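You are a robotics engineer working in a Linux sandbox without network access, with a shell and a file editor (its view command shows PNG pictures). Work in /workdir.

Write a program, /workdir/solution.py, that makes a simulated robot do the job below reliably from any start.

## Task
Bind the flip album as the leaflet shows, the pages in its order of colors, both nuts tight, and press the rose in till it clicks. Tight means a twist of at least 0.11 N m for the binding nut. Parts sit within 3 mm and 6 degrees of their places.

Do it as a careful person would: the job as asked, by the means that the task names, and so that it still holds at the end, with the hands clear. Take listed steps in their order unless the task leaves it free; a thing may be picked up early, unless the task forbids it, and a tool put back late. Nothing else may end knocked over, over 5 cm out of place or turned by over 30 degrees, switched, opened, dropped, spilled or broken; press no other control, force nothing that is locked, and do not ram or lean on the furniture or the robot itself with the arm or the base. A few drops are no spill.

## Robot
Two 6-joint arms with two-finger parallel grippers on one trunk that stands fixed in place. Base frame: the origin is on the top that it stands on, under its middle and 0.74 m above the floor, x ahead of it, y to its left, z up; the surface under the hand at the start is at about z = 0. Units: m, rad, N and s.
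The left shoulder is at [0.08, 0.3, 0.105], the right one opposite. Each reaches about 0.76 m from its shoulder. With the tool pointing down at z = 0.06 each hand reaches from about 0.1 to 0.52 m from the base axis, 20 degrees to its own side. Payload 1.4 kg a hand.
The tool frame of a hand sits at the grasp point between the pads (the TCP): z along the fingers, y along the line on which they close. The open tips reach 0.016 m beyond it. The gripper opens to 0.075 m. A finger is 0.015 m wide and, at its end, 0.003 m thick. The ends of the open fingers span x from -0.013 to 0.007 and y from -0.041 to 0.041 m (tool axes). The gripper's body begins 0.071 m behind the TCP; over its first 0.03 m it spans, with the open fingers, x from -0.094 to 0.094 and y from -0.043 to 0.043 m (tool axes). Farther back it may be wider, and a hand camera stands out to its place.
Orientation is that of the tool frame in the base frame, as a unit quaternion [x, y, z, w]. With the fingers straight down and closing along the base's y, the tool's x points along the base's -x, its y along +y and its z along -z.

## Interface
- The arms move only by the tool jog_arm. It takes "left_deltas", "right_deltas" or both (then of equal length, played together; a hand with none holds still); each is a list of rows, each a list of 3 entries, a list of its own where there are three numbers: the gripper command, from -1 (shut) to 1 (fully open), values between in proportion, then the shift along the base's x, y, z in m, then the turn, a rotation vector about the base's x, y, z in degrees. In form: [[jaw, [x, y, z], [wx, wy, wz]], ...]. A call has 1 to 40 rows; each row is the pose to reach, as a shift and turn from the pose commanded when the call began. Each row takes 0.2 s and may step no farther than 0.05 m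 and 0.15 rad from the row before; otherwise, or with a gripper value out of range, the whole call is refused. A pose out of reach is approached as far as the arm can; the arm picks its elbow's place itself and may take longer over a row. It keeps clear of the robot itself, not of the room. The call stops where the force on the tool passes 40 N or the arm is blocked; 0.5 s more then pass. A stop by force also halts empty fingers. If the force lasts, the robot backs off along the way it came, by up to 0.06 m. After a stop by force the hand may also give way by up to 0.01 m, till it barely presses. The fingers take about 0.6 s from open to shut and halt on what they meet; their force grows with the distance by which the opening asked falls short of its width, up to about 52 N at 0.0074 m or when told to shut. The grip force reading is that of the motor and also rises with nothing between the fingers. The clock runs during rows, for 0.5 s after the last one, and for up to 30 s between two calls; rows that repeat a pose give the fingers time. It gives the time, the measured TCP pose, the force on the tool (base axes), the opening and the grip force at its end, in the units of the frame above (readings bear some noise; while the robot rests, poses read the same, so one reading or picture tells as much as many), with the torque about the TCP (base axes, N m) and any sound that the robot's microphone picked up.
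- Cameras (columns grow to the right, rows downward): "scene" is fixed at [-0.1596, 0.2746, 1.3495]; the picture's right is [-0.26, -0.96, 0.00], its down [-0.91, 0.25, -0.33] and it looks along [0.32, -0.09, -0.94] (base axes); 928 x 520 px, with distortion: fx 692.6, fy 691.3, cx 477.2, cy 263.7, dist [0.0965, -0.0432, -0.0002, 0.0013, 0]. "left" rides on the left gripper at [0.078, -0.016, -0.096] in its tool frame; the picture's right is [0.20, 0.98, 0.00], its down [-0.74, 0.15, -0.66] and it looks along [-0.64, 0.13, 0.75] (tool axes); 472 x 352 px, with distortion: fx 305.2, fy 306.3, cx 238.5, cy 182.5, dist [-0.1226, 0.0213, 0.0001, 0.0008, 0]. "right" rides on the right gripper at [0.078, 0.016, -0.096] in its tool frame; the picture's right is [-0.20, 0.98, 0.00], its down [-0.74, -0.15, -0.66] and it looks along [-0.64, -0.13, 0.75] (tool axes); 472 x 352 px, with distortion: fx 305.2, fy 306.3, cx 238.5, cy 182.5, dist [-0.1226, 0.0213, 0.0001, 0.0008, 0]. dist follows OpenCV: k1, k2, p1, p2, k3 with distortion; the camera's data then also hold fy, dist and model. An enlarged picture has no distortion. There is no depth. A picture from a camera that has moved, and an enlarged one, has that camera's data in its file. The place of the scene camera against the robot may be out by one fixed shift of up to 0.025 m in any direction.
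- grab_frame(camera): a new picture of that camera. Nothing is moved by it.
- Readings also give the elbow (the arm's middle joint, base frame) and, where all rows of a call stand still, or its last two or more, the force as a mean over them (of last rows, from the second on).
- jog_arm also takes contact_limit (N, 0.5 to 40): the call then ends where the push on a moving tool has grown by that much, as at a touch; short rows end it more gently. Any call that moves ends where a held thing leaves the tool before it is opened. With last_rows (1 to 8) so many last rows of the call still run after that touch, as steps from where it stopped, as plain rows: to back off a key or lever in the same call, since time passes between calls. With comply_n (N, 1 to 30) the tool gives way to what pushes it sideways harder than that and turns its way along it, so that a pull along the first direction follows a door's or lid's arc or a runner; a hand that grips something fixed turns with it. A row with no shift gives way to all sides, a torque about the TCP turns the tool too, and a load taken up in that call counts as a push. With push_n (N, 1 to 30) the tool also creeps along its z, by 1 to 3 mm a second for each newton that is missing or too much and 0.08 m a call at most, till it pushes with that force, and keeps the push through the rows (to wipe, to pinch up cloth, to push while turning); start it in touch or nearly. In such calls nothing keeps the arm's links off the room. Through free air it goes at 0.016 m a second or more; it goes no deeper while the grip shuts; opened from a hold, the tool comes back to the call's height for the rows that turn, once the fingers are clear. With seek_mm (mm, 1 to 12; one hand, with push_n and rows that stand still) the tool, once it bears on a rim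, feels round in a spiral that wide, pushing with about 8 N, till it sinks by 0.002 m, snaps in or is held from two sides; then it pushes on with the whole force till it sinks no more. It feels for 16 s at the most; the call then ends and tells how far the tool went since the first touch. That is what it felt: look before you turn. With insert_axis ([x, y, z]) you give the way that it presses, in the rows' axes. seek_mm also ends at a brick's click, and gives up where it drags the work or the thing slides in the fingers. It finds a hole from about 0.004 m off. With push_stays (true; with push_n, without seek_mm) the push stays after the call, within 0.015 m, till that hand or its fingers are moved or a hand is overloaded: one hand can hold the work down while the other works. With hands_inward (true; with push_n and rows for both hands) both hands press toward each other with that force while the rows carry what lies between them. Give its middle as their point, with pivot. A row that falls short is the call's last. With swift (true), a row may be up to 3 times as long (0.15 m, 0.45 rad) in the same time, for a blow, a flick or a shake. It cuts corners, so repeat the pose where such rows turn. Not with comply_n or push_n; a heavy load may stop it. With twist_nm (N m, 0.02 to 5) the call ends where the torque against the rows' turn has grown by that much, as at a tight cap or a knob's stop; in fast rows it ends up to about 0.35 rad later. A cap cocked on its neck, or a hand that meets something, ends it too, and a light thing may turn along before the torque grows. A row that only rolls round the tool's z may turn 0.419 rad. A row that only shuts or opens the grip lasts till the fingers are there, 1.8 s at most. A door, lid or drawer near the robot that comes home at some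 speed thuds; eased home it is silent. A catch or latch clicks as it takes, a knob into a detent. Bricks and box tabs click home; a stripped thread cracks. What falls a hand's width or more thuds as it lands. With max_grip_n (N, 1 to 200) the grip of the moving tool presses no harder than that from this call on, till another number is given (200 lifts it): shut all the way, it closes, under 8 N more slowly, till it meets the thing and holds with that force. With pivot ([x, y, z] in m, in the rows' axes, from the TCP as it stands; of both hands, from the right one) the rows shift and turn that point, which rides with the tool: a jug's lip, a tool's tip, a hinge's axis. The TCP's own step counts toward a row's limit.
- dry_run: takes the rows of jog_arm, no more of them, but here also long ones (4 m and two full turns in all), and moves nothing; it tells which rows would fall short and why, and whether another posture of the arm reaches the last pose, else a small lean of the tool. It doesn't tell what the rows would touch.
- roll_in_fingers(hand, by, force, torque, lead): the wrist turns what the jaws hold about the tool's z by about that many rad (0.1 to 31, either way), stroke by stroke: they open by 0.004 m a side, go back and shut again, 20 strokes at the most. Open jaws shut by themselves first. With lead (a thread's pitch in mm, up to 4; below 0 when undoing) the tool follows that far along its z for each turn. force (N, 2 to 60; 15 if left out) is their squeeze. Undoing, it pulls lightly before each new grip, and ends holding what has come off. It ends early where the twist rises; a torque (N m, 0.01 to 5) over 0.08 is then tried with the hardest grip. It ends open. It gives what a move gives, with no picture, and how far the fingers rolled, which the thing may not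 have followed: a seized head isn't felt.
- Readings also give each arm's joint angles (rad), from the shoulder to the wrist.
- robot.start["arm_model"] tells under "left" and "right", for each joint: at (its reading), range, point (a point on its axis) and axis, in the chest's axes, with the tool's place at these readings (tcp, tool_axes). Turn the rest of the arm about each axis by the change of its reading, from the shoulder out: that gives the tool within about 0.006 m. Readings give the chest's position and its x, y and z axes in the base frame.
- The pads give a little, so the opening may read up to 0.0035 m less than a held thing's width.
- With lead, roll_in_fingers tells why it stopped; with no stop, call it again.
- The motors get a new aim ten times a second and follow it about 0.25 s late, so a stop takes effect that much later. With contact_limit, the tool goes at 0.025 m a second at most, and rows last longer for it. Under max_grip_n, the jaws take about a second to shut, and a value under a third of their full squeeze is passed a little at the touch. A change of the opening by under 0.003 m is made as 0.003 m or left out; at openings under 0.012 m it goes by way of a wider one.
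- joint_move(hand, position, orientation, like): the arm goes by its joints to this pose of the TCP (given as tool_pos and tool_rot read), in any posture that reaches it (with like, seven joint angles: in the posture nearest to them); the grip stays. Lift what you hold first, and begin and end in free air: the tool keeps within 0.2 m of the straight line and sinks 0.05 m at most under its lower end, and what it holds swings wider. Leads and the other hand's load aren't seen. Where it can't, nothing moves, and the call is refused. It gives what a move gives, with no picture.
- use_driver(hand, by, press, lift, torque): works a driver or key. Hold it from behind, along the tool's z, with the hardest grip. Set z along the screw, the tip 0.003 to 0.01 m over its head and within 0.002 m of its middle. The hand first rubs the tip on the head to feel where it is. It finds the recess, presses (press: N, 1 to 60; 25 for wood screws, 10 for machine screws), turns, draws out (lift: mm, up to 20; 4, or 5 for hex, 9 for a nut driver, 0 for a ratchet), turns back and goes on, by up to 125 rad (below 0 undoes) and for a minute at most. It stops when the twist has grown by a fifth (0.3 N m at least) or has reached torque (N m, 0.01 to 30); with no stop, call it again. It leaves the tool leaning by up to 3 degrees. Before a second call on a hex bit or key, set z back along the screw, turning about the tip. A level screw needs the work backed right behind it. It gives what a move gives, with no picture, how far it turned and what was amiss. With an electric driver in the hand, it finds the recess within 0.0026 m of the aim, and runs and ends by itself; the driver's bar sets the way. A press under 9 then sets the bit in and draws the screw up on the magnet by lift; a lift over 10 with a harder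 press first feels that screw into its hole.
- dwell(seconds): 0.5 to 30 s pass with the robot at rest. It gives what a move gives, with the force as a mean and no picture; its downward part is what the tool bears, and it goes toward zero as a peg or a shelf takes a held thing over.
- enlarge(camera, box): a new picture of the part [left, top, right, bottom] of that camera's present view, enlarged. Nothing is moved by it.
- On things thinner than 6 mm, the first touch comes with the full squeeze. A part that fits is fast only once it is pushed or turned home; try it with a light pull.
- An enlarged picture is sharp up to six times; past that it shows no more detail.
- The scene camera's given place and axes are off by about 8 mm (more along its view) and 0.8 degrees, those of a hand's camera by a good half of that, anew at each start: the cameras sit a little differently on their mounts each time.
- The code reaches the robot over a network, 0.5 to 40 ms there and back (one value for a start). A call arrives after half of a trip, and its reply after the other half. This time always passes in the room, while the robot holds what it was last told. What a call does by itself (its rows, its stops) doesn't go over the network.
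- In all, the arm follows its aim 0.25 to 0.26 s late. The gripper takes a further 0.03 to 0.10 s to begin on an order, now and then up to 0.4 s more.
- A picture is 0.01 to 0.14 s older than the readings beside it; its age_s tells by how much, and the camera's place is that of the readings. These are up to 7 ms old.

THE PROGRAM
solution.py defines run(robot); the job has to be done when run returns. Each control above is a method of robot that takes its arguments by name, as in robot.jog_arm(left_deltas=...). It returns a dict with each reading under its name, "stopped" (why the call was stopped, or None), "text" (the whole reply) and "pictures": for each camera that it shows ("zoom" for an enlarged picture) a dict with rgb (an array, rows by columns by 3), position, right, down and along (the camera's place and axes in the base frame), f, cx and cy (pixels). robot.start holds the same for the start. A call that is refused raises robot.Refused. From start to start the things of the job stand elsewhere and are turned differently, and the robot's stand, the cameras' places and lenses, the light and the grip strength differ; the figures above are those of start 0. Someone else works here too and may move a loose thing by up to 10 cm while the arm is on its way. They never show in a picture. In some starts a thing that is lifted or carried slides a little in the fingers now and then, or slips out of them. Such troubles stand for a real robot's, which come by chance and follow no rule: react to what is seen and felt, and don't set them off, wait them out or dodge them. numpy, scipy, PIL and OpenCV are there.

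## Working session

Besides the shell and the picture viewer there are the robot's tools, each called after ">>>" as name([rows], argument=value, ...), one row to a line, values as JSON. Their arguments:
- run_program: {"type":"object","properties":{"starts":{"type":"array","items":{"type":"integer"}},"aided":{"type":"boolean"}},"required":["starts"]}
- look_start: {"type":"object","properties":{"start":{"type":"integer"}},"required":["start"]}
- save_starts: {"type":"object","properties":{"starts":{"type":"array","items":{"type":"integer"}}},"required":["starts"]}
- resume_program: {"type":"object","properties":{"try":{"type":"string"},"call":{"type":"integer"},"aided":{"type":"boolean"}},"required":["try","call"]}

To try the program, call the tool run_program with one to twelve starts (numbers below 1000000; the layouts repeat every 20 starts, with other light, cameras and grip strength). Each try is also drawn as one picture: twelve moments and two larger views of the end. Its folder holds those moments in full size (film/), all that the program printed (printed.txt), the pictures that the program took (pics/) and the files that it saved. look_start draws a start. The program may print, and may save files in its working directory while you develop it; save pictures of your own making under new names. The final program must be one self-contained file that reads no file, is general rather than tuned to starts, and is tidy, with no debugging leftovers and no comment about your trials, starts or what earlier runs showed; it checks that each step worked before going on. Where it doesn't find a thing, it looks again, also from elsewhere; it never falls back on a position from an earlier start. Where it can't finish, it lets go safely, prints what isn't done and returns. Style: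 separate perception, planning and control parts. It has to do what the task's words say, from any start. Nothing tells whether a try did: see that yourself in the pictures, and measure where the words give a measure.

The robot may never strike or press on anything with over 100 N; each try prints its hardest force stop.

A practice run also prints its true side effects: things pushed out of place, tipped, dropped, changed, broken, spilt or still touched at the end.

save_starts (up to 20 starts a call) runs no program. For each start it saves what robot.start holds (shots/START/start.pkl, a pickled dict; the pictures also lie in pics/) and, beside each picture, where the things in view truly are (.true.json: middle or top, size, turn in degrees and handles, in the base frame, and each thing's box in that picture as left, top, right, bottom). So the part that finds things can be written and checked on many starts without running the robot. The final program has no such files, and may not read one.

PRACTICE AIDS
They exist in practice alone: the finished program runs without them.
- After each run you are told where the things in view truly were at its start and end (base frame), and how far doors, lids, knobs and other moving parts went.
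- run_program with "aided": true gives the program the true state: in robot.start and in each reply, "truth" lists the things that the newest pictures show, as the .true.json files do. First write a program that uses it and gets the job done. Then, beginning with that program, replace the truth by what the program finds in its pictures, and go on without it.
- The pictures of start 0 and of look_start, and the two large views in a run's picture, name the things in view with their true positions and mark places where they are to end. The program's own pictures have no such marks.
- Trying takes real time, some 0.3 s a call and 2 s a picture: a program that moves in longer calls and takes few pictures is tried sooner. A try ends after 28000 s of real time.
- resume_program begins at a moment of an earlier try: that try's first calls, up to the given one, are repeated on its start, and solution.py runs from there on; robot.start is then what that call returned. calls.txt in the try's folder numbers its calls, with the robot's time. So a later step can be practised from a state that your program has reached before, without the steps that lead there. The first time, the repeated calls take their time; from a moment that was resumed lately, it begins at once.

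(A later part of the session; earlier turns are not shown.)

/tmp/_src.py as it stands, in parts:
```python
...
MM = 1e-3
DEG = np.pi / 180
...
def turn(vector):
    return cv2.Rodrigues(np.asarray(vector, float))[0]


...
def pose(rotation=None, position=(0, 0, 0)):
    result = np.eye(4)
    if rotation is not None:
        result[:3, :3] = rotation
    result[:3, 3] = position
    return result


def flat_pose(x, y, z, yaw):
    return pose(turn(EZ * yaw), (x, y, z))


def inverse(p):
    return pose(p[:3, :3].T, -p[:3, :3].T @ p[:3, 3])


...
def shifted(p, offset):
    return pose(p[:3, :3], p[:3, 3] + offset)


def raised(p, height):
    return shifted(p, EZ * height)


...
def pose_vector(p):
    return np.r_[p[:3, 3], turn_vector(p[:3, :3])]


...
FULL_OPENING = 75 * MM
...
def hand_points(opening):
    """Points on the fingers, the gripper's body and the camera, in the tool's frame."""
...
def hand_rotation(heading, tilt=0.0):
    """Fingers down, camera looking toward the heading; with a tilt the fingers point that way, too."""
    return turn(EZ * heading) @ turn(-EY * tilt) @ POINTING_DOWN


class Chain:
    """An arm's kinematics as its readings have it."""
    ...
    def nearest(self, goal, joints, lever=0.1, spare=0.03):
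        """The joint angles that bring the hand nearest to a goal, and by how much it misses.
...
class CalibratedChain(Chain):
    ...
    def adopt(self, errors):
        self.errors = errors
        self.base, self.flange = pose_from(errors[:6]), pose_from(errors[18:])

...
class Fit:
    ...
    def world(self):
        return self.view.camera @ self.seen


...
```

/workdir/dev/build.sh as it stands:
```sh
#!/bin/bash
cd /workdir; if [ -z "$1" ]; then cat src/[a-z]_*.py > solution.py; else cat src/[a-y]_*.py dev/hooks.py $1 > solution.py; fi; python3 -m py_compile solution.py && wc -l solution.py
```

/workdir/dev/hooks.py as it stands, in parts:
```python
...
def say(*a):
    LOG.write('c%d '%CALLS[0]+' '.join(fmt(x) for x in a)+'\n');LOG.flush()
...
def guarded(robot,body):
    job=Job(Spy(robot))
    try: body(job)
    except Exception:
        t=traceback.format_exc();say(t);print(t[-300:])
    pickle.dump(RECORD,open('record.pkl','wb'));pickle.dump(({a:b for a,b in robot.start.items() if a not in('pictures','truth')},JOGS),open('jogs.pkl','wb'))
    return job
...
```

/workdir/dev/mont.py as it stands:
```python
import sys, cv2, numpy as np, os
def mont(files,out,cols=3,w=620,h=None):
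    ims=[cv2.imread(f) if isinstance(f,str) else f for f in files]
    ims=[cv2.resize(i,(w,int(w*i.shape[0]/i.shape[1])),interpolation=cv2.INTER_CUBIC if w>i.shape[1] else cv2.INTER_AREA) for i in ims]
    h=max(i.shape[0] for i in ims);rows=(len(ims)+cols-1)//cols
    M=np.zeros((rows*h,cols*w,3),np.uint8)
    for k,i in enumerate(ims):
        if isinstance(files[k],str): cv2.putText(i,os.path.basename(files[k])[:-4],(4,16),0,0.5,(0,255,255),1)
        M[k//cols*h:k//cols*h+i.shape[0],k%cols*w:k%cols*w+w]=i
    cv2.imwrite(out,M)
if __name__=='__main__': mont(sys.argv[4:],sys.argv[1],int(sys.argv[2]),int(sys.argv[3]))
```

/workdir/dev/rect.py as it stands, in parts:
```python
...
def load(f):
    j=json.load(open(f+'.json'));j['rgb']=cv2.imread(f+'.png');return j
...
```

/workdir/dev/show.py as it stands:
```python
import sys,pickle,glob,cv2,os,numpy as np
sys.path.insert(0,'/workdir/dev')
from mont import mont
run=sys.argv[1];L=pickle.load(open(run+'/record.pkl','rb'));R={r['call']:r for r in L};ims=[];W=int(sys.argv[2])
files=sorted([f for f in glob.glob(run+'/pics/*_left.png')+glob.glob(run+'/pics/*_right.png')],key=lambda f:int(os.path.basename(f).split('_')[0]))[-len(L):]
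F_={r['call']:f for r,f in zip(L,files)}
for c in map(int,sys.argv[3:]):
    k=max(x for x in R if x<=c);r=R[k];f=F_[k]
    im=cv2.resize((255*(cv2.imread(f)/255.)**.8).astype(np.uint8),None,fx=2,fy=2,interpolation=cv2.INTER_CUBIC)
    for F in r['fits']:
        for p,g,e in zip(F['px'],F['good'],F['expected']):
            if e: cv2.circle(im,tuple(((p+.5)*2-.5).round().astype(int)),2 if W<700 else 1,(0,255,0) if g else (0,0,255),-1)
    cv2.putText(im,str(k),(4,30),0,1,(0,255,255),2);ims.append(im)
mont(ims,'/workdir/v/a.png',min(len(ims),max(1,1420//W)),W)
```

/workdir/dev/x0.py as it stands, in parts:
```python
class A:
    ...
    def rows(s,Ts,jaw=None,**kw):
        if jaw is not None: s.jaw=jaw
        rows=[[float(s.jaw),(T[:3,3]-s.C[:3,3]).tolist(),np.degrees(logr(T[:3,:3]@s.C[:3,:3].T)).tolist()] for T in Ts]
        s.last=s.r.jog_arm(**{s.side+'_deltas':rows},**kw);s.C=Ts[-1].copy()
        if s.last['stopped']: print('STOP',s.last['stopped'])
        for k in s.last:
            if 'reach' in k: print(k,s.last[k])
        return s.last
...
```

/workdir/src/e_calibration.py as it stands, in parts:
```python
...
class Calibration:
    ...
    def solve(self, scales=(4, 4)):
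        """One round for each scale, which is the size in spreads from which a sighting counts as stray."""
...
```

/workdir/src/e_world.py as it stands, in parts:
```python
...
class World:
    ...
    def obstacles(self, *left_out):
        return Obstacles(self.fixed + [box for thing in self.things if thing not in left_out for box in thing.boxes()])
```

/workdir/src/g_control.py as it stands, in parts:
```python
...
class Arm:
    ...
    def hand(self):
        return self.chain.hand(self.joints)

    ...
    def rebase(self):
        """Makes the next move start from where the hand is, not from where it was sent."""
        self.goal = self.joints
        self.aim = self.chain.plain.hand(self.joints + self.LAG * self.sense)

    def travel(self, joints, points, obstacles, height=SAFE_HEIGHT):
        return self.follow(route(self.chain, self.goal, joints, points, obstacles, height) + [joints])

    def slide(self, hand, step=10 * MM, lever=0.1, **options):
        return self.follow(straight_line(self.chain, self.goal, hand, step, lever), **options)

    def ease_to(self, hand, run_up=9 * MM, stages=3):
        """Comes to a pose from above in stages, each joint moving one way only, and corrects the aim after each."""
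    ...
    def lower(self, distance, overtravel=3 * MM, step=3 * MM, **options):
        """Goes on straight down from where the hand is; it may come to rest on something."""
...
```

>>> run_program(starts=[3], aided=true)

```text
start 3: the program ran to its end; ended at 197 s after 138 calls; force stops 0; side effects: none; picture: runs/017_start3/film.png
truly, at the start (base frame, m): back cover middle [0.179, 0.131, 0.032], turned 152.0 degrees; spacer strip middle [0.431, 0.252, 0.017], turned 0.0 degrees; album page middle [0.335, -0.023, 0.019], turned -90.0 degrees; spacer strip middle [0.431, 0.209, 0.017], turned 0.0 degrees; album page middle [0.251, 0.347, 0.019], turned -90.0 degrees; spacer strip middle [0.431, 0.166, 0.017], turned 0.0 degrees; album page middle [0.421, -0.023, 0.019], turned -90.0 degrees; spacer strip middle [0.431, 0.123, 0.017], turned 0.0 degrees; album page middle [0.423, 0.347, 0.019], turned -90.0 degrees; spacer strip middle [0.431, 0.08, 0.017], turned 0.0 degrees; album page middle [0.249, -0.023, 0.017], turned -90.0 degrees; front cover middle [0.337, 0.351, 0.017], turned -90.0 degrees; binding nut middle [0.271, -0.162, 0.015], turned -56.0 degrees; binding nut middle [0.189, -0.178, 0.015], turned 178.0 degrees; paper rose middle [0.332, 0.437, 0.016], turned 60.0 degrees; page rest middle [0.337, 0.351, 0.011], turned -90.0 degrees
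truly, at the end (base frame, m): back cover middle [0.268, 0.17, 0.033], turned -122.0 degrees; spacer strip middle [0.285, 0.159, 0.012], turned -121.0 degrees; album page middle [0.227, 0.19, 0.014], turned -124.0 degrees; spacer strip middle [0.431, 0.209, 0.017], turned 0.0 degrees; album page middle [0.251, 0.347, 0.019], turned -90.0 degrees; spacer strip middle [0.431, 0.166, 0.017], turned 0.0 degrees; album page middle [0.421, -0.023, 0.019], turned -90.0 degrees; spacer strip middle [0.431, 0.123, 0.017], turned 0.0 degrees; album page middle [0.423, 0.347, 0.019], turned -90.0 degrees; spacer strip middle [0.431, 0.08, 0.017], turned 0.0 degrees; album page middle [0.249, -0.023, 0.017], turned -90.0 degrees; front cover middle [0.337, 0.351, 0.017], turned -90.0 degrees; binding nut middle [0.271, -0.162, 0.015], turned -56.0 degrees; binding nut middle [0.189, -0.178, 0.015], turned 178.0 degrees; page rest middle [0.337, 0.351, 0.011], turned -90.0 degrees; spacer rest middle [0.431, 0.166, 0.011], turned -90.0 degrees
^
  File "solution.py", line 1393, in move
    return deliver(self.pick(arm, thing, suits))
                   ~~~~~~~~~^^^^^^^^^^^^^^^^^^^
  File "solution.py", line 1359, in pick
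    raise Unfinished(f"no way to take hold of the {thing.model.name}")
sol.Unfinished: no way to take hold of the pink
```

View /workdir/v/a.png

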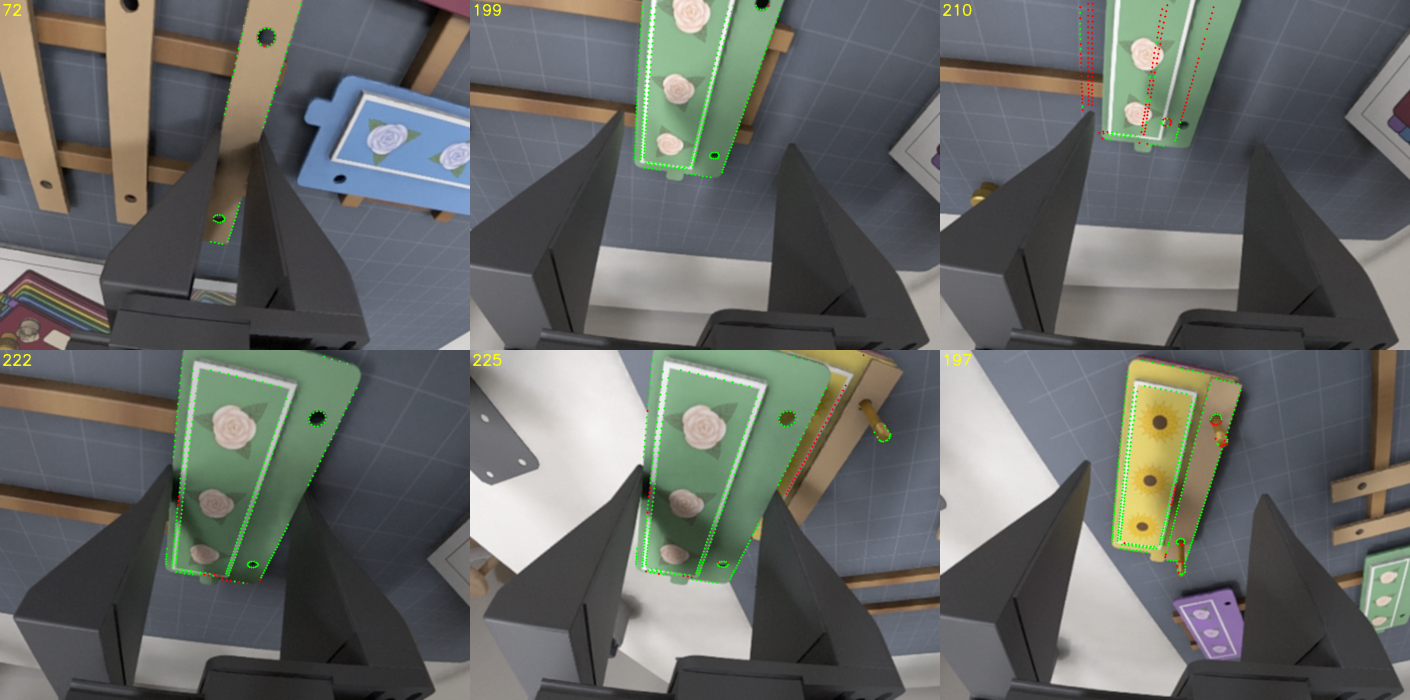

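```bash
cd /workdir && grep -v '^ \|settled' runs/017_start3/log.txt | cut -c1-130 | tail -32; cat > dev/an6.py <<'E'
from load import *
start,J=pickle.load(open(sys.argv[1]+'/jogs.pkl','rb'));ch=Chain(start,'left')
def rd(r): return pose(Rotation.from_quat(r['left_tool_rot']).as_matrix(),r['left_tool_pos'])
cmd=rd(start);q=ch.rest;qc=q;rows=[]
for c,name,k,r in J:
    if 'left_deltas' not in k: continue
    prev=qc;path=[]
    for row in k['left_deltas']:
        P=pose(turn(np.array(row[2])*DEG)@cmd[:3,:3],cmd[:3,3]+row[1]);qc=ch.nearest(P,qc,spare=-.1)[0];path.append(qc)
    cmd=P;q0=q;q=ch.nearest(rd(r),np.array(r['left_joint angles'])[Chain.USED],spare=-.1)[0]
    rows.append((c,len(path),qc-prev,q-q0,qc-q,q,rd(r)[:3,3]-cmd[:3,3],r['left_wrist_force'],r['left_opening']))
    if r['stopped']: cmd=rd(r);qc=q
f=lambda v:' '.join('%4.0f'%np.clip(x*1e3,-999,999) for x in v)
a,b=int(sys.argv[2]),int(sys.argv[3])
for c,n,dc,dq,lag,q,e,F,o in rows:
    if a<=c<=b: print('%3d n%2d cmd %s | moved %s | lag %s | e %s | F %s'%(c,n,f(dc),f(dq),f(lag),' '.join('%4.1f'%x for x in e*1e3),' '.join('%2.0f'%x for x in F)))
E
python3 dev/an6.py runs/017_start3 60 112
```

```text
c92 held 0.6564 59 (-0.4 0.0 0.6 | 0.4 2.6 -0.1)
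c92    in [-3 -0.8 -5.2 -3.1 -0.5 -9]
c93    down [-2.2 -0.5 13.4 -2.3 -0.3 9.8]
c97 sight back 0.9554 186 (-4.2 -3.6 2.0 | -0.8 2.2 1.2) 5.544 0.4097
c97 layer 0.4203 56 (1.6 -1.1 -7.6 | -0.0 -0.3 0.3)
c99 sight pink 0.9978 316 (1.1 0.4 -0.1 | 0.2 -0.4 -0.3) 15.29 0.6839
c104 grip pink 3 0.0557 11.4 (-0.7 1.3 0.2 | 0.0 -0.0 0.0)
c105 held 0.9036 275 (0.9 0.0 0.4 | 0.5 -0.3 -0.1)
c105    lying 14.74 [-0.5083 0.2406 -0.0011]
c108 held 0.8305 262 (0.1 -0.0 -0.1 | -0.2 0.0 -0.0)
c108 posts 0.6667 13 (-0.8 -0.7 -0.0 | 0.0 -0.0 0.1)
c110    hover [0.4 -0.4 3.6 0.4 -0.6 4]
c112 held 0.5945 197 (-2.6 -0.2 1.7 | 0.3 4.4 -0.5)
c112 held 0.7556 252 (-0.2 0.0 0.6 | 0.3 5.8 -0.0)
c112    in [-1.6 -1.7 2.3 -2 -1.6 -6.7]
c115 held 0.8253 264 (0.0 0.0 -0.0 | 0.3 0.6 -0.0)
c115 posts 0.8889 12 (0.3 0.2 0.0 | 0.0 0.0 -0.0)
c121    hover [-0.2 -1 4.4 -0.2 -1.2 4.8]
c123 held 0.6589 225 (-3.2 -0.1 1.2 | 0.6 4.5 -0.3)
c123    in [-4.8 -1.3 2.3 -5.1 -1.5 -4.9]
c126 held 0.6688 235 (0.1 0.1 -0.1 | 0.4 0.9 0.0)
c126 posts 1 12 (0.3 0.2 0.1 | 0.0 0.0 -0.0)
c128    hover [-0.3 0.1 4.9 -0.3 0.4 5.1]
c130 held 0.6736 209 (-1.6 -0.0 2.4 | 3.2 1.6 -0.4)
c130    in [-3.7 -0.4 3.3 -3.7 -0.6 0.5]
c133 held 0.5982 200 (0.0 0.1 -0.2 | -0.1 0.1 0.1)
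c133 held 0.6099 202 (0.2 0.1 -0.2 | 0.2 0.0 0.0)
c133 SLIPPED pink [0.2312 0.1987 0.0677]
c138 spotted pink [0.2308 0.1964 0.0108] [6.1 -10.1 -122.4]
c138 Traceback (most recent call last):
sol.Unfinished: no way to take hold of the pink

 60 n 5 cmd   -4  -42 -144  181   -4   -2 | moved   -5  -41 -143  178   -5   -3 | lag   -3  -14  -11   10   -9   -3 | e -0.4  1.0 -6.2 | F -1 -1 -3
 61 n34 cmd -999 -999  725  364 -830  631 | moved -999 -999  508  289 -747  517 | lag -145 -339  206   85  -92  111 | e  3.2  7.9 41.0 | F  1 -1  2
 63 n40 cmd  999  999 -999  -47  824 -999 | moved  999  999 -999   84  752 -999 | lag  180  169  -14  -46  -19  -24 | e -15.7 67.9 57.1 | F -6  1 -3
 64 n 5 cmd    0   -4  212 -208   -0    0 | moved    2  -22  255 -219    3  -10 | lag  178  187  -57  -35  -23  -13 | e -15.3 68.3 53.8 | F  4 -0  2
 66 n 4 cmd   42   77   42 -105  -18  -19 | moved   46   26  102 -127  -15  -16 | lag  174  238 -117  -13  -25  -17 | e -14.9 69.0 59.9 | F -1  1  0
 67 n 2 cmd   78  124  -89   -1    8  -25 | moved   90   81    1  -51    9   -2 | lag  162  281 -207   37  -27  -40 | e -15.0 67.5 59.2 | F  1  0  1
 68 n 3 cmd   18   36  -72   47   -7  -32 | moved   20   30  -55   37   -7  -34 | lag  161  288 -224   47  -26  -37 | e -14.7 68.2 59.5 | F -3  1 -0
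 69 n 2 cmd   19   35  -10  -17    8    3 | moved   21   19   15  -31    4    1 | lag  158  304 -249   61  -23  -35 | e -14.1 67.6 61.5 | F  0  0  2
 70 n 3 cmd   -4   -3  -23   29   -6   -9 | moved   -0    5  -35   34   -0   -8 | lag  155  295 -237   55  -28  -35 | e -13.3 67.2 61.0 | F -3  1  0
 71 n 2 cmd    8   15   16  -27    5    9 | moved    7    3   32  -33   -0    5 | lag  157  307 -253   62  -22  -31 | e -14.0 67.1 62.2 | F -0  0  1
 72 n 2 cmd    0    7   11  -18   -0    0 | moved   -1    7   14  -21    0   -1 | lag  158  307 -256   65  -22  -30 | e -13.4 67.6 61.7 | F  0  0  2
 73 n 4 cmd   -6  -11   -6    2   -5   -8 | moved   -4    1   -2    3   -0    0 | lag  156  295 -260   64  -27  -39 | e -16.7 67.9 56.7 | F -3  1  1
 75 n 4 cmd    2  -24  -46   60   14   13 | moved    2    0  -47   51    6    4 | lag  156  271 -259   73  -19  -29 | e -17.9 67.7 46.8 | F  0 -0 -2
 76 n23 cmd  654 -737  999 -333   73 -999 | moved  601 -769  784  -32  -39 -999 | lag  210  303  -39 -227   94    8 | e -12.7 68.9 58.1 | F  0 -0  2
 78 n 5 cmd  -56  135 -179   35    2  -44 | moved  -31  150 -152  -15   -6  -33 | lag  185  288  -66 -178  101   -3 | e -13.2 66.9 59.0 | F  0  1  1
 79 n 2 cmd    7   19   14  -26    4    8 | moved    8   11   27  -30    1    5 | lag  184  296  -79 -174  103   -1 | e -13.7 67.0 58.5 | F  0  1  2
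 80 n 4 cmd    0   17   23  -40   -0    0 | moved    2    4   24  -32    0    5 | lag  182  310  -81 -181  103   -6 | e -13.7 66.3 62.1 | F -1 -1  3
 82 n 5 cmd   -2  -65  -57   91   10    1 | moved    1  -14  -70   85    4    1 | lag  179  259  -68 -175  108   -6 | e -16.7 67.5 49.8 | F  0  0 -2
 83 n 5 cmd   39 -141  221  -77  -41   35 | moved    7 -172  186  -17  -25    7 | lag  211  290  -33 -235   92   22 | e -12.9 68.7 55.3 | F  4 -3  2
 85 n 5 cmd  -51  158 -188   44   11  -57 | moved  -28  159 -156   -3   -3  -37 | lag  188  288  -65 -187  107    2 | e -15.1 67.5 58.6 | F  1 -0  2
 86 n 2 cmd    7   20   14  -31    9    8 | moved    8   14   23  -35    8   12 | lag  187  295  -75 -183  107   -2 | e -14.8 67.6 58.5 | F -1 -0  2
 87 n 3 cmd   -6  -18  -18   30   -7   -9 | moved   -3   -1  -26   32   -5   -8 | lag  184  277  -67 -185  105   -3 | e -15.5 67.3 55.8 | F  4 -2  1
 88 n 2 cmd    6   11   19  -32    8    6 | moved    2    2   24  -27   -1    2 | lag  189  287  -71 -189  114    1 | e -15.9 67.6 56.8 | F  1 -1  1
 89 n 3 cmd   -5  -18  -17   29   -4   -5 | moved    1  -13  -22   26    3    1 | lag  182  282  -67 -187  107   -5 | e -16.7 67.3 56.3 | F  1 -1  0
 90 n 2 cmd    4   18   16  -30    6    4 | moved   -1    6   17  -25   -1    3 | lag  187  293  -68 -191  114   -4 | e -15.8 67.3 59.3 | F  0  0  1
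 91 n 5 cmd    0   23   31  -54   -0    0 | moved   -1   11   47  -60   -1   -1 | lag  189  305  -84 -186  114   -2 | e -15.4 67.4 59.1 | F -0  1  1
 93 n 8 cmd    1   62   59 -120   -0    1 | moved    4   39   89 -129    2    4 | lag  186  328 -114 -177  113   -5 | e -15.3 66.7 59.7 | F  0 -0  2
 94 n 4 cmd    0  -15   -9    5   -7   -4 | moved    0   -1   -2   -3   -2    0 | lag  187  314 -121 -169  108   -8 | e -16.4 69.7 54.4 | F  0  0 -0
 95 n 6 cmd   -1 -116 -128  224    1   -1 | moved    2  -57 -190  240    1   -0 | lag  183  255  -59 -186  108  -10 | e -16.3 69.0 50.7 | F -2  2 -4
 96 n 3 cmd  -28  -39   95   29   69  -32 | moved  -45  -53   67   37   69  -51 | lag  200  269  -31 -194  108    9 | e -14.8 64.3 55.8 | F  2 -3  1
 98 n15 cmd  171  999 -999  653  -41  743 | moved  286  840 -999  245    7  872 | lag   85  501 -696  214   60 -119 | e -14.9 67.3 59.5 | F  1 -2  1
100 n 4 cmd  -11 -102  383 -211  -20   -2 | moved   -8    9  134 -131  -16  -16 | lag   82  391 -447  133   55 -105 | e -15.3 66.5 61.0 | F -1  2  2
101 n 2 cmd    4   19    0   -7    4    7 | moved    2    9   26  -26    3    5 | lag   84  401 -473  152   56 -103 | e -14.5 67.1 60.8 | F -1  2  0
102 n 2 cmd    0    6    0   -5   -0    0 | moved    0   -1   10  -11    0    2 | lag   84  408 -482  158   56 -104 | e -14.5 67.0 61.9 | F  1 -2  2
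103 n 1 cmd    0    3    0   -2   -0    0 | moved    1    3    0   -3   -0    1 | lag   83  408 -483  159   56 -105 | e -14.4 66.4 61.9 | F -0  0  2
104 n 4 cmd   -4  -16    0   -1   -6   -5 | moved   -2   -1    1   -4   -2   -2 | lag   82  393 -484  162   51 -107 | e -15.7 68.0 54.8 | F -1  1 -0
106 n 4 cmd   -0  -43    0   17    0    0 | moved   -1   -6  -40   48   -0    0 | lag   83  355 -443  130   52 -108 | e -16.5 69.9 45.8 | F  0  0 -2
107 n20 cmd  -61 -999  999 -509   -4 -640 | moved -191 -999  999 -124  -37 -767 | lag  213  313  -24 -255   85   19 | e -14.5 68.2 58.4 | F -0 -3  1
109 n 5 cmd  -49  140 -173   23   12  -44 | moved  -25  154 -142  -28   -5  -26 | lag  189  299  -54 -204  102    1 | e -15.9 66.7 59.4 | F -1  2  1
110 n 2 cmd    5   22   17  -34   10    5 | moved    4   14   29  -38    7    2 | lag  190  307  -66 -200  105    4 | e -15.9 66.7 58.7 | F  0  1  2
111 n 4 cmd    0   19   24  -43   -0    0 | moved    3   -2   27  -33    3    5 | lag  187  327  -69 -210  102   -1 | e -15.8 66.5 63.6 | F -1  0  5
```

```bash
cd /workdir && python3 dev/show.py runs/016_start12 700 117 176 147 90; grep -A3 '^61 \|^63 ' runs/017_start3/calls.txt | head; python3 - <<'E'
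import json,glob
for f in glob.glob('/workdir/shots/12/pics/*scene.true.json'):
    d=json.load(open(f));d=d if isinstance(d,list) else d['things']
    for t in d:
        if 'rest' in t['name'] or 'holder' in t['name']: print({k:v for k,v in t.items() if k!='box'})
E
```

```text
61 99.8 s jog_arm
62 99.8 s grab_frame
63 107.6 s jog_arm
64 109.1 s jog_arm
65 109.1 s grab_frame
66 110.4 s jog_arm
{'name': 'page rest', 'centre': [0.35, 0.349, 0.011], 'size': [0.07, 0.25, 0.009], 'yaw': -91.0, 'tilt': 0, 'foot_top_z': [0.006, 0.015]}
```

View /workdir/v/a.png

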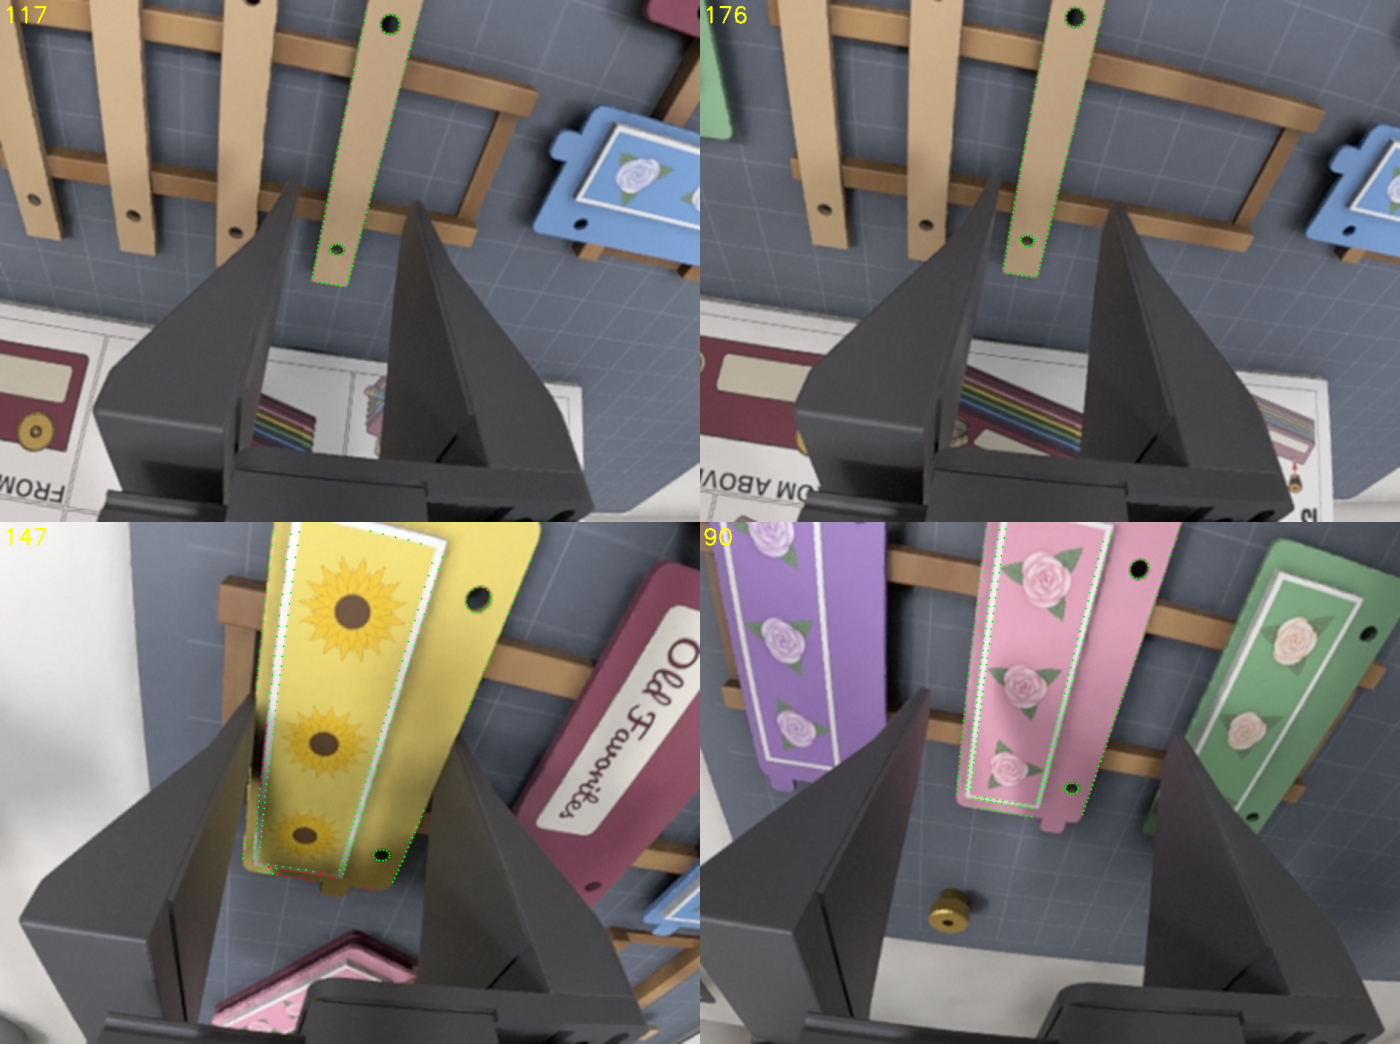

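```bash
cd /workdir && grep -v '^ \|settled' runs/017_start3/log.txt | cut -c1-130 | head -24; python3 dev/show.py runs/017_start3 470 62 84 92 97 108 112
```

```text
c41 sight back 0.941 211 (1.5 0.6 -0.1 | -0.1 0.9 -0.2) 6.386 4.376
c49 grip back 3 0.0555 14.4 (-0.2 1.5 -2.8 | -0.1 -0.0 0.0)
c50 held 0.7452 124 (-0.9 -0.0 0.1 | -0.1 -0.4 -0.1)
c50    lying 6.552 [1.8 -3.6 -0.1]
c53 held 0.8784 144 (-0.2 -0.0 -0.3 | -0.2 0.0 -0.1)
c61 !! jog_arm None {'left hand out of reach, approached as far as the arm can': "row 30 (row 30: the arm would meet the robot's b
c62 sight back 0.881 185 (2.9 3.9 -2.1 | 0.8 -2.7 -0.3) 3.923 2.782
c63 !! jog_arm None {'left hand out of reach, approached as far as the arm can': 'row 35 (row 35: joint 4 at its end (1 is at the 
c65 sight spacer 1 98 (-0.9 -0.8 1.9 | -0.4 0.3 -0.4) 15.76 0.3002
c73 grip spacer 3 0.0155 16.3 (0.2 1.9 0.2 | 0.3 0.0 -0.1)
c74 held 1 79 (0.2 0.1 0.5 | -0.5 0.1 0.2)
c74    lying 15.21 [0.51 -0.0709 -0.0003]
c77 held 0.8545 68 (-0.2 -0.2 0.3 | -0.1 0.5 -0.1)
c77 posts 0.7 81 (-0.8 -1.4 -0.0 | -0.0 0.0 -0.2)
c79    hover [-0.4 -0.3 3.4 -0.4 -0.6 3.5]
c81 held 0.7343 62 (-0.7 -0.3 1.5 | -0.2 1.2 0.2)
c81    in [-2.8 -1.3 -1.4 -2.9 -1.1 -3.5]
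c84 held 0.8555 70 (0.6 0.2 -1.1 | -0.1 -0.3 -0.2)
c84 posts 0.7514 81 (-0.4 -1.1 0.0 | -0.0 0.0 -0.5)
c90    hover [0.1 0.3 6.5 0.1 0.6 7]
c92 held 0.6564 59 (-0.4 0.0 0.6 | 0.4 2.6 -0.1)
c92    in [-3 -0.8 -5.2 -3.1 -0.5 -9]
c93    down [-2.2 -0.5 13.4 -2.3 -0.3 9.8]
c97 sight back 0.9554 186 (-4.2 -3.6 2.0 | -0.8 2.2 1.2) 5.544 0.4097
```

View /workdir/v/a.png

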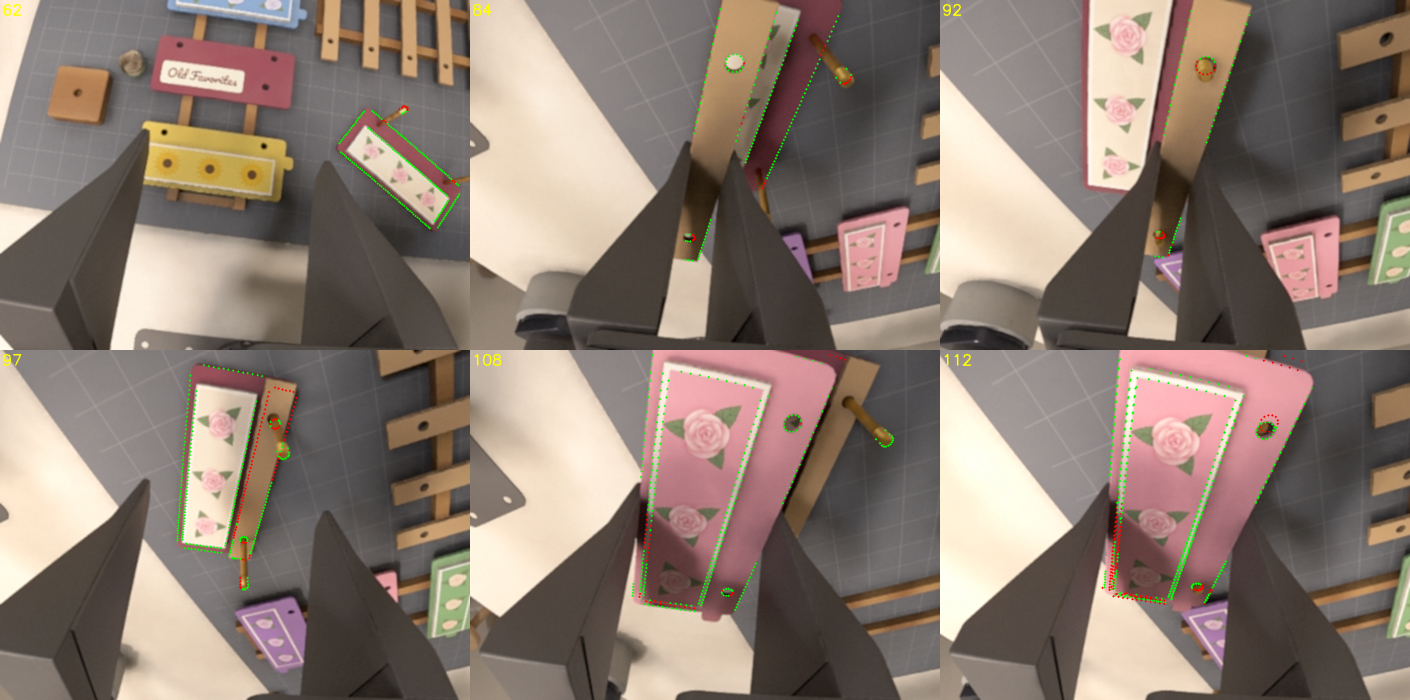

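```bash
cd /workdir && cat > dev/m4.py <<'E'
def body(job):
    arm=job.left;ch=arm.chain;ch.adopt(0*ch.USUAL);rng=np.random.default_rng(1)
    site=flat_pose(0.265,0.165,0.006,-123*DEG)
    H=site@pose(hand_rotation(0),(0,0,0.085))
    arm.travel(ch.solve(raised(H,.01)),hand_points(FULL_OPENING),job.world.obstacles())
    def err(): return pose_vector(inverse(H)@arm.hand)
    for mode in range(4):
      for rep in range(5):
        arm.slide(shifted(raised(H,.012),np.r_[rng.uniform(-.02,.02,2),0]))
        arm.ease_to(H,stages=1);say('M',mode,'hover',err())
        if mode==0: arm.lower(.011,overtravel=0)
        if mode in(1,2,3):
            arm.rebase();arm.sense[[0,4,5]]=0
            if mode==1: arm.slide(raised(arm.hand,-.011),3*MM,free=False)
            if mode==2: arm.slide(raised(arm.hand,-.011),1*MM,free=False)
            if mode==3:
                h=arm.hand
                for k in (1,2,3,4): arm.slide(raised(h,-.00275*k),3*MM,free=False);say('M',mode,'     ',err())
        say('M',mode,'  down',err())
def run(robot): guarded(robot,body)
E
dev/build.sh dev/m4.py
```

```text
1619 solution.py
```

>>> run_program(starts=[3], aided=true)

```text
start 3: the program ran to its end; ended at 113 s after 96 calls; force stops 0; side effects: none; picture: runs/018_start3/film.png
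truly, at the start (base frame, m): back cover middle [0.179, 0.131, 0.032], turned 152.0 degrees; spacer strip middle [0.431, 0.252, 0.017], turned 0.0 degrees; album page middle [0.335, -0.023, 0.019], turned -90.0 degrees; spacer strip middle [0.431, 0.209, 0.017], turned 0.0 degrees; album page middle [0.251, 0.347, 0.019], turned -90.0 degrees; spacer strip middle [0.431, 0.166, 0.017], turned 0.0 degrees; album page middle [0.421, -0.023, 0.019], turned -90.0 degrees; spacer strip middle [0.431, 0.123, 0.017], turned 0.0 degrees; album page middle [0.423, 0.347, 0.019], turned -90.0 degrees; spacer strip middle [0.431, 0.08, 0.017], turned 0.0 degrees; album page middle [0.249, -0.023, 0.017], turned -90.0 degrees; front cover middle [0.337, 0.351, 0.017], turned -90.0 degrees; binding nut middle [0.271, -0.162, 0.015], turned -56.0 degrees; binding nut middle [0.189, -0.178, 0.015], turned 178.0 degrees; paper rose middle [0.332, 0.437, 0.016], turned 60.0 degrees; page rest middle [0.337, 0.351, 0.011], turned -90.0 degrees
truly, at the end (base frame, m): back cover middle [0.179, 0.131, 0.032], turned 152.0 degrees; spacer strip middle [0.431, 0.252, 0.017], turned 0.0 degrees; album page middle [0.335, -0.023, 0.019], turned -90.0 degrees; spacer strip middle [0.431, 0.209, 0.017], turned 0.0 degrees; album page middle [0.251, 0.347, 0.019], turned -90.0 degrees; spacer strip middle [0.431, 0.166, 0.017], turned 0.0 degrees; album page middle [0.421, -0.023, 0.019], turned -90.0 degrees; spacer strip middle [0.431, 0.123, 0.017], turned 0.0 degrees; album page middle [0.423, 0.347, 0.019], turned -90.0 degrees; spacer strip middle [0.431, 0.08, 0.017], turned 0.0 degrees; album page middle [0.249, -0.023, 0.017], turned -90.0 degrees; front cover middle [0.337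, 0.351, 0.017], turned -90.0 degrees; binding nut middle [0.271, -0.162, 0.015], turned -56.0 degrees; binding nut middle [0.189, -0.178, 0.015], turned 178.0 degrees; paper rose middle [0.332, 0.437, 0.016], turned 60.0 degrees; spacer rest middle [0.431, 0.166, 0.011], turned -90.0 degrees
```

```bash
cd /workdir && grep 'M ' runs/018_start3/log.txt | grep -v 'M 3' | sed 's/|.*//' | paste - - ; grep 'M 3' runs/018_start3/log.txt | grep -v down | sed 's/|.*//;s/M 3 *//' | paste - - - - -; python3 dev/an6.py runs/018_start3 22 33 | cut -c1-130;  python3 dev/an6.py runs/018_start3 76 96 | cut -c1-130
```

```text
c4 M 0 hover (1.1 -0.5 -0.8 	c5 M 0   down (0.8 -0.6 11.4 
c8 M 0 hover (-0.3 -0.9 0.7 	c9 M 0   down (-0.6 -1.1 11.8 
c12 M 0 hover (0.1 -1.5 0.5 	c13 M 0   down (0.2 -1.1 12.5 
c16 M 0 hover (0.2 -0.8 2.4 	c17 M 0   down (0.3 -1.0 12.0 
c20 M 0 hover (0.4 0.3 -1.7 	c21 M 0   down (0.1 -0.4 10.1 
c24 M 1 hover (-0.3 -1.5 0.8 	c25 M 1   down (-0.3 0.1 10.9 
c28 M 1 hover (-0.2 0.0 0.7 	c29 M 1   down (0.1 -1.1 11.6 
c32 M 1 hover (0.0 -1.8 0.1 	c33 M 1   down (0.1 -0.7 11.3 
c36 M 1 hover (0.6 -0.0 0.2 	c37 M 1   down (-0.3 -0.5 11.3 
c40 M 1 hover (0.2 -0.5 0.6 	c41 M 1   down (0.6 -0.4 10.0 
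c44 M 2 hover (0.8 -0.3 1.3 	c45 M 2   down (0.0 0.6 11.3 
c48 M 2 hover (-1.1 0.1 -1.0 	c49 M 2   down (-0.1 -0.3 9.8 
c52 M 2 hover (0.6 0.1 -0.5 	c53 M 2   down (0.8 -0.8 10.5 
c56 M 2 hover (0.1 -0.1 1.2 	c57 M 2   down (0.3 -0.1 10.2 
c60 M 2 hover (0.5 -0.7 -0.0 	c61 M 2   down (0.3 0.4 9.9 
c64 hover (-0.1 -0.7 -0.1 	c65 (0.4 -0.4 2.3 	c66 (0.4 0.7 4.9 	c67 (0.4 0.7 8.3 	c68 (0.1 1.0 10.8 
c71 hover (0.8 -0.5 0.2 	c72 (0.6 0.1 3.1 	c73 (0.8 -0.0 6.0 	c74 (0.8 -0.1 8.3 	c75 (0.1 0.1 11.0 
c78 hover (-0.0 -0.6 0.6 	c79 (-0.3 -0.4 3.8 	c80 (-0.6 -0.9 6.2 	c81 (-0.3 -1.2 9.0 	c82 (-1.0 -0.6 11.7 
c85 hover (1.2 -0.8 0.0 	c86 (1.4 -1.5 3.0 	c87 (1.2 -0.8 5.8 	c88 (1.2 -1.1 8.7 	c89 (1.0 -0.7 11.1 
c92 hover (-0.8 -0.9 -0.6 	c93 (-0.7 -0.2 2.6 	c94 (-1.1 0.5 4.9 	c95 (-0.9 0.1 8.2 	c96 (-1.0 0.9 10.8 
 22 n 3 cmd  -41   19 -127  105   -2  -43 | moved  -29   21 -112   94    1  -24 | lag  -10    9  -12    6   -0  -13 | e -2.9 -0.7 
 23 n 3 cmd   31  -28   59  -25  -10   34 | moved   17  -21   40  -10  -14   14 | lag    4    2    7   -8    3    7 | e  0.5  0.2 
 24 n 2 cmd   10    4   30  -37   10   10 | moved    8   -1   34  -36    3    6 | lag    7    8    4   -9   10   12 | e -0.6  0.5 
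 25 n 4 cmd   -5    7   38  -45   -8   -7 | moved   -1    7   34  -47    0    1 | lag    3    8    8   -6    2    4 | e  0.9 -0.5 
 26 n 3 cmd  -17  -76  -66  111   15  -17 | moved  -16  -58  -51   97    9   -8 | lag    1  -10   -8    8    9   -5 | e -1.1 -0.8 
 27 n 3 cmd   18   64   -4  -30   -9   19 | moved   13   54  -26  -15   -2   11 | lag    5   -1   14   -8    1    4 | e  2.1 -0.6 
 28 n 2 cmd    7    3   36  -36    4    5 | moved    6    3   38  -36   -1    2 | lag    6   -1   12   -7    6    7 | e  1.5 -0.7 
 29 n 4 cmd   -5    7   38  -45   -8   -7 | moved   -1   -0   44  -47   -1    3 | lag    2    7    6   -5   -1   -3 | e  0.9  0.1 
 30 n 3 cmd   33  -49  -90  109    2   35 | moved   32  -31  -72   95    2   26 | lag    4  -11  -12   10   -1    6 | e  0.3  1.1 
 31 n 3 cmd  -38   33   20  -26   -1  -37 | moved  -33   13    3  -13   -6  -32 | lag   -1    9    6   -4    4    1 | e  0.0 -1.3 
 32 n 2 cmd    5   13   29  -35    8    6 | moved    6   14   29  -29    9    3 | lag   -1    8    6  -10    3    4 | e -0.8 -0.3 
 33 n 4 cmd   -5    7   38  -45   -8   -7 | moved   -3    7   38  -51   -2    0 | lag   -3    9    5   -4   -3   -3 | e  0.4 -0.9 
 76 n 3 cmd  -62  -62  -76  106   13  -66 | moved  -60  -46  -56   90    4  -64 | lag   -5   -9  -10    8    8   -7 | e -2.3 -1.5 
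 77 n 4 cmd   64   44   11  -28   -9   68 | moved   58   25   -5  -16   -5   54 | lag    0   10    5   -4    4    7 | e  0.3 -1.0 
 78 n 2 cmd    6    9   30  -34    6    9 | moved    2   11   28  -31    1   10 | lag    4    8    7   -7    9    7 | e  0.0 -0.7 
 79 n 1 cmd   -5    2   10  -11   -8   -7 | moved    1    3   10  -13   -0    1 | lag   -2    7    6   -5    1   -1 | e  0.0 -0.9 
 80 n 1 cmd   -0    2    9  -11    0   -0 | moved    2   -0   10  -10   -0    2 | lag   -4    9    5   -6    1   -3 | e -0.5 -0.9 
 81 n 1 cmd   -0    2    9  -11    0   -0 | moved   -1    1   11  -11   -0   -1 | lag   -3   10    4   -6    1   -2 | e -0.6 -0.6 
 82 n 1 cmd   -0    2    9  -11    0   -0 | moved    2    5    6  -11   -0    2 | lag   -5    7    7   -6    1   -4 | e -0.3 -1.5 
 83 n 3 cmd   57  -85  -58  112    3   57 | moved   46  -70  -38   97   -1   41 | lag    6   -8  -13    8    5   12 | e -0.4  1.3 
 84 n 4 cmd  -58   68  -11  -32    0  -57 | moved  -54   54  -35  -20   -1  -51 | lag    1    7   11   -3    7    6 | e  1.3 -2.2 
 85 n 2 cmd    7    8   34  -34    7    7 | moved    2    5   37  -31    6    0 | lag    6   10    7   -6    8   13 | e  1.0 -0.4 
 86 n 1 cmd   -5    2   10  -11   -8   -7 | moved    0    1   12  -10    1    0 | lag    1   11    5   -7   -1    6 | e  0.5  0.2 
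 87 n 1 cmd    0    2    9  -11   -0    0 | moved    0    5    7  -12   -0    2 | lag    1    8    8   -7   -1    4 | e  1.1 -0.4 
 88 n 1 cmd    0    2    9  -11   -0    0 | moved   -1    3    9   -9   -1   -1 | lag    2    7    9   -8    0    4 | e  0.8 -0.2 
 89 n 1 cmd    0    2    9  -11   -0    0 | moved    1    1    9  -12    1    1 | lag    0    7   10   -7   -1    3 | e  1.2 -0.7 
 90 n 3 cmd   61   33 -147  103   -0   66 | moved   57   31 -127   90   -2   60 | lag    5    9  -11    5    0    9 | e -0.1  1.9 
 91 n 4 cmd  -62  -47   77  -24   -1  -63 | moved  -58  -46   60  -12   -6  -56 | lag   -0    8    7   -7    5    1 | e -0.4 -0.8 
 92 n 2 cmd    6    8   30  -36    7    3 | moved    5    6   28  -32    3    5 | lag    1   10   10  -12   10    0 | e -0.9 -1.1 
 93 n 1 cmd   -5    2   10  -11   -8   -7 | moved   -0    6    7  -12    1   -0 | lag   -4    5   12  -11    1   -6 | e -0.3 -1.3 
 94 n 1 cmd   -0    2    9  -11    0   -0 | moved    1    2    7  -11   -1   -1 | lag   -4    5   15  -11    2   -5 | e  0.2 -2.0 
 95 n 1 cmd   -0    2    9  -11    0   -0 | moved   -0    2   11  -12    1   -0 | lag   -4    4   13  -11    1   -5 | e -0.0 -1.7 
 96 n 1 cmd   -0    2    9  -11    0   -0 | moved   -0    5    6  -11    0   -0 | lag   -4    1   16  -11    1   -5 | e  0.6 -2.2 
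```

```bash
cd /workdir && cat > dev/an7.py <<'E'
from load import *
start,J=pickle.load(open('runs/018_start3/jogs.pkl','rb'));ch=Chain(start,'left')
def rd(r): return pose(Rotation.from_quat(r['left_tool_rot']).as_matrix(),r['left_tool_pos'])
D=[]
for c,name,k,r in J:
    raw=np.array(r['left_joint angles'])[Chain.USED];q=ch.nearest(rd(r),raw,spare=-.1)[0];D.append(pose_vector(inverse(ch.hand(raw))@rd(r)))
    if 78<=c<=96: print(c,r['left_joint angles'],r['left_tool_pos'],r['left_tool_rot'],(q-raw)*1e3,r['left_elbow'])
print(np.std(D,0)*1e3,np.mean(D,0)*1e3)
E
python3 dev/an7.py
```

```text
78 [0.757, -0.075, 0.0, 2.035, 1.183, 1.567, -1.388] [0.2645, 0.1653, 0.0904] [0.878, 0.478, -0.002, -0.001] [ 0.81  0.85 -0.4   1.25  0.55  1.44] [0.0599, 0.2999, 0.3679]
79 [0.759, -0.072, 0.0, 2.046, 1.173, 1.567, -1.386] [0.2645, 0.165, 0.0872] [0.878, 0.478, -0.002, -0.001] [-0.32  0.57 -1.07 -1.8   0.54  0.31] [0.0609, 0.2991, 0.3681]
80 [0.759, -0.072, 0.0, 2.054, 1.161, 1.567, -1.384] [0.2639, 0.165, 0.0848] [0.878, 0.478, -0.002, -0.001] [ 1.33  0.46  0.68  0.55  0.54 -0.04] [0.0609, 0.2991, 0.3681]
81 [0.761, -0.072, 0.0, 2.065, 1.15, 1.567, -1.384] [0.2638, 0.1654, 0.082] [0.878, 0.478, -0.002, -0.001] [-1.55  1.05  0.41  0.23  0.54 -0.92] [0.0609, 0.2991, 0.3681]
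82 [0.761, -0.066, 0.0, 2.072, 1.138, 1.567, -1.382] [0.264, 0.1645, 0.0793] [0.878, 0.478, -0.002, -0.001] [ 0.51 -0.01 -0.26  0.96  0.53 -0.86] [0.0618, 0.2979, 0.368]
83 [0.808, -0.136, 0.0, 2.033, 1.237, 1.567, -1.342] [0.2476, 0.1649, 0.1042] [0.88, 0.476, -0.001, 0.004] [-0.38 -0.04  1.04 -0.63 -0.31 -0.15] [0.0491, 0.3111, 0.367]
84 [0.754, -0.084, 0.0, 1.998, 1.215, 1.566, -1.395] [0.2666, 0.1643, 0.101] [0.879, 0.477, -0.001, 0.005] [-0.19  1.51  1.21  0.98 -0.31  1.76] [0.0589, 0.301, 0.3679]
85 [0.757, -0.079, 0.0, 2.037, 1.185, 1.573, -1.391] [0.265, 0.1664, 0.091] [0.879, 0.476, 0.0, -0.001] [-1.1   1.2  -0.83  0.09 -1.64 -1.93] [0.0602, 0.3001, 0.3681]
86 [0.756, -0.077, 0.0, 2.047, 1.175, 1.571, -1.391] [0.2645, 0.167, 0.088] [0.879, 0.476, 0.0, -0.002] [-0.05 -0.22  0.84 -0.26  0.98 -1.88] [0.0602, 0.3001, 0.3681]
87 [0.756, -0.072, 0.0, 2.054, 1.164, 1.571, -1.391] [0.265, 0.1664, 0.0852] [0.879, 0.477, 0.0, -0.002] [ 0.26 -0.15  0.42 -0.92  0.98  0.19] [0.0608, 0.2991, 0.3682]
88 [0.756, -0.072, 0.0, 2.065, 1.154, 1.571, -1.391] [0.2647, 0.1666, 0.0823] [0.879, 0.477, -0.001, -0.003] [-0.35  2.8  -1.74 -0.17 -0.29 -0.42] [0.0608, 0.2991, 0.3682]
89 [0.756, -0.068, 0.0, 2.072, 1.141, 1.571, -1.391] [0.265, 0.1662, 0.0799] [0.879, 0.477, 0.0, -0.002] [ 0.85  0.14 -0.17  0.4   0.98  0.78] [0.0608, 0.2991, 0.3682]
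90 [0.815, -0.037, 0.0, 1.944, 1.232, 1.571, -1.33] [0.2636, 0.1465, 0.1041] [0.878, 0.478, 0.0, 0.001] [-0.94  0.2   0.97 -0.55 -0.78 -0.3 ] [0.0671, 0.2918, 0.3692]
91 [0.757, -0.082, 0.0, 2.004, 1.22, 1.566, -1.386] [0.2642, 0.1654, 0.0997] [0.878, 0.479, -0.003, 0.001] [-0.81 -0.65  0.57 -0.4  -1.59 -0.42] [0.0592, 0.3008, 0.3681]
92 [0.759, -0.077, 0.0, 2.032, 1.189, 1.567, -1.384] [0.2638, 0.1648, 0.0916] [0.878, 0.479, -0.002, 0.0] [ 1.72  0.04  0.2  -1.46 -0.08  2.12] [0.0599, 0.3, 0.3679]
93 [0.759, -0.072, 0.0, 2.039, 1.176, 1.567, -1.384] [0.2644, 0.1645, 0.0884] [0.878, 0.479, -0.002, -0.001] [ 1.35  1.16  0.57 -0.04  0.54  1.73] [0.0609, 0.299, 0.3679]
94 [0.761, -0.068, 0.0, 2.046, 1.164, 1.567, -1.384] [0.2648, 0.1638, 0.0861] [0.878, 0.478, -0.002, 0.0] [-0.08 -0.5   0.47  0.82 -0.08  0.56] [0.0609, 0.299, 0.3679]
95 [0.761, -0.066, 0.0, 2.058, 1.154, 1.567, -1.384] [0.2646, 0.1642, 0.0828] [0.878, 0.478, -0.002, -0.001] [-0.28 -0.1  -0.3  -0.9   0.54  0.35] [0.062, 0.2981, 0.368]
96 [0.761, -0.063, 0.0, 2.065, 1.141, 1.567, -1.384] [0.2652, 0.1637, 0.0802] [0.878, 0.478, -0.002, -0.001] [-0.48  1.77 -1.36  1.28  0.54  0.15] [0.0631, 0.297, 0.3691]
[0.2  0.25 0.22 1.2  0.91 1.05] [ 0.01 -0.08  0.08  0.33  0.07 -0.3 ]
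```

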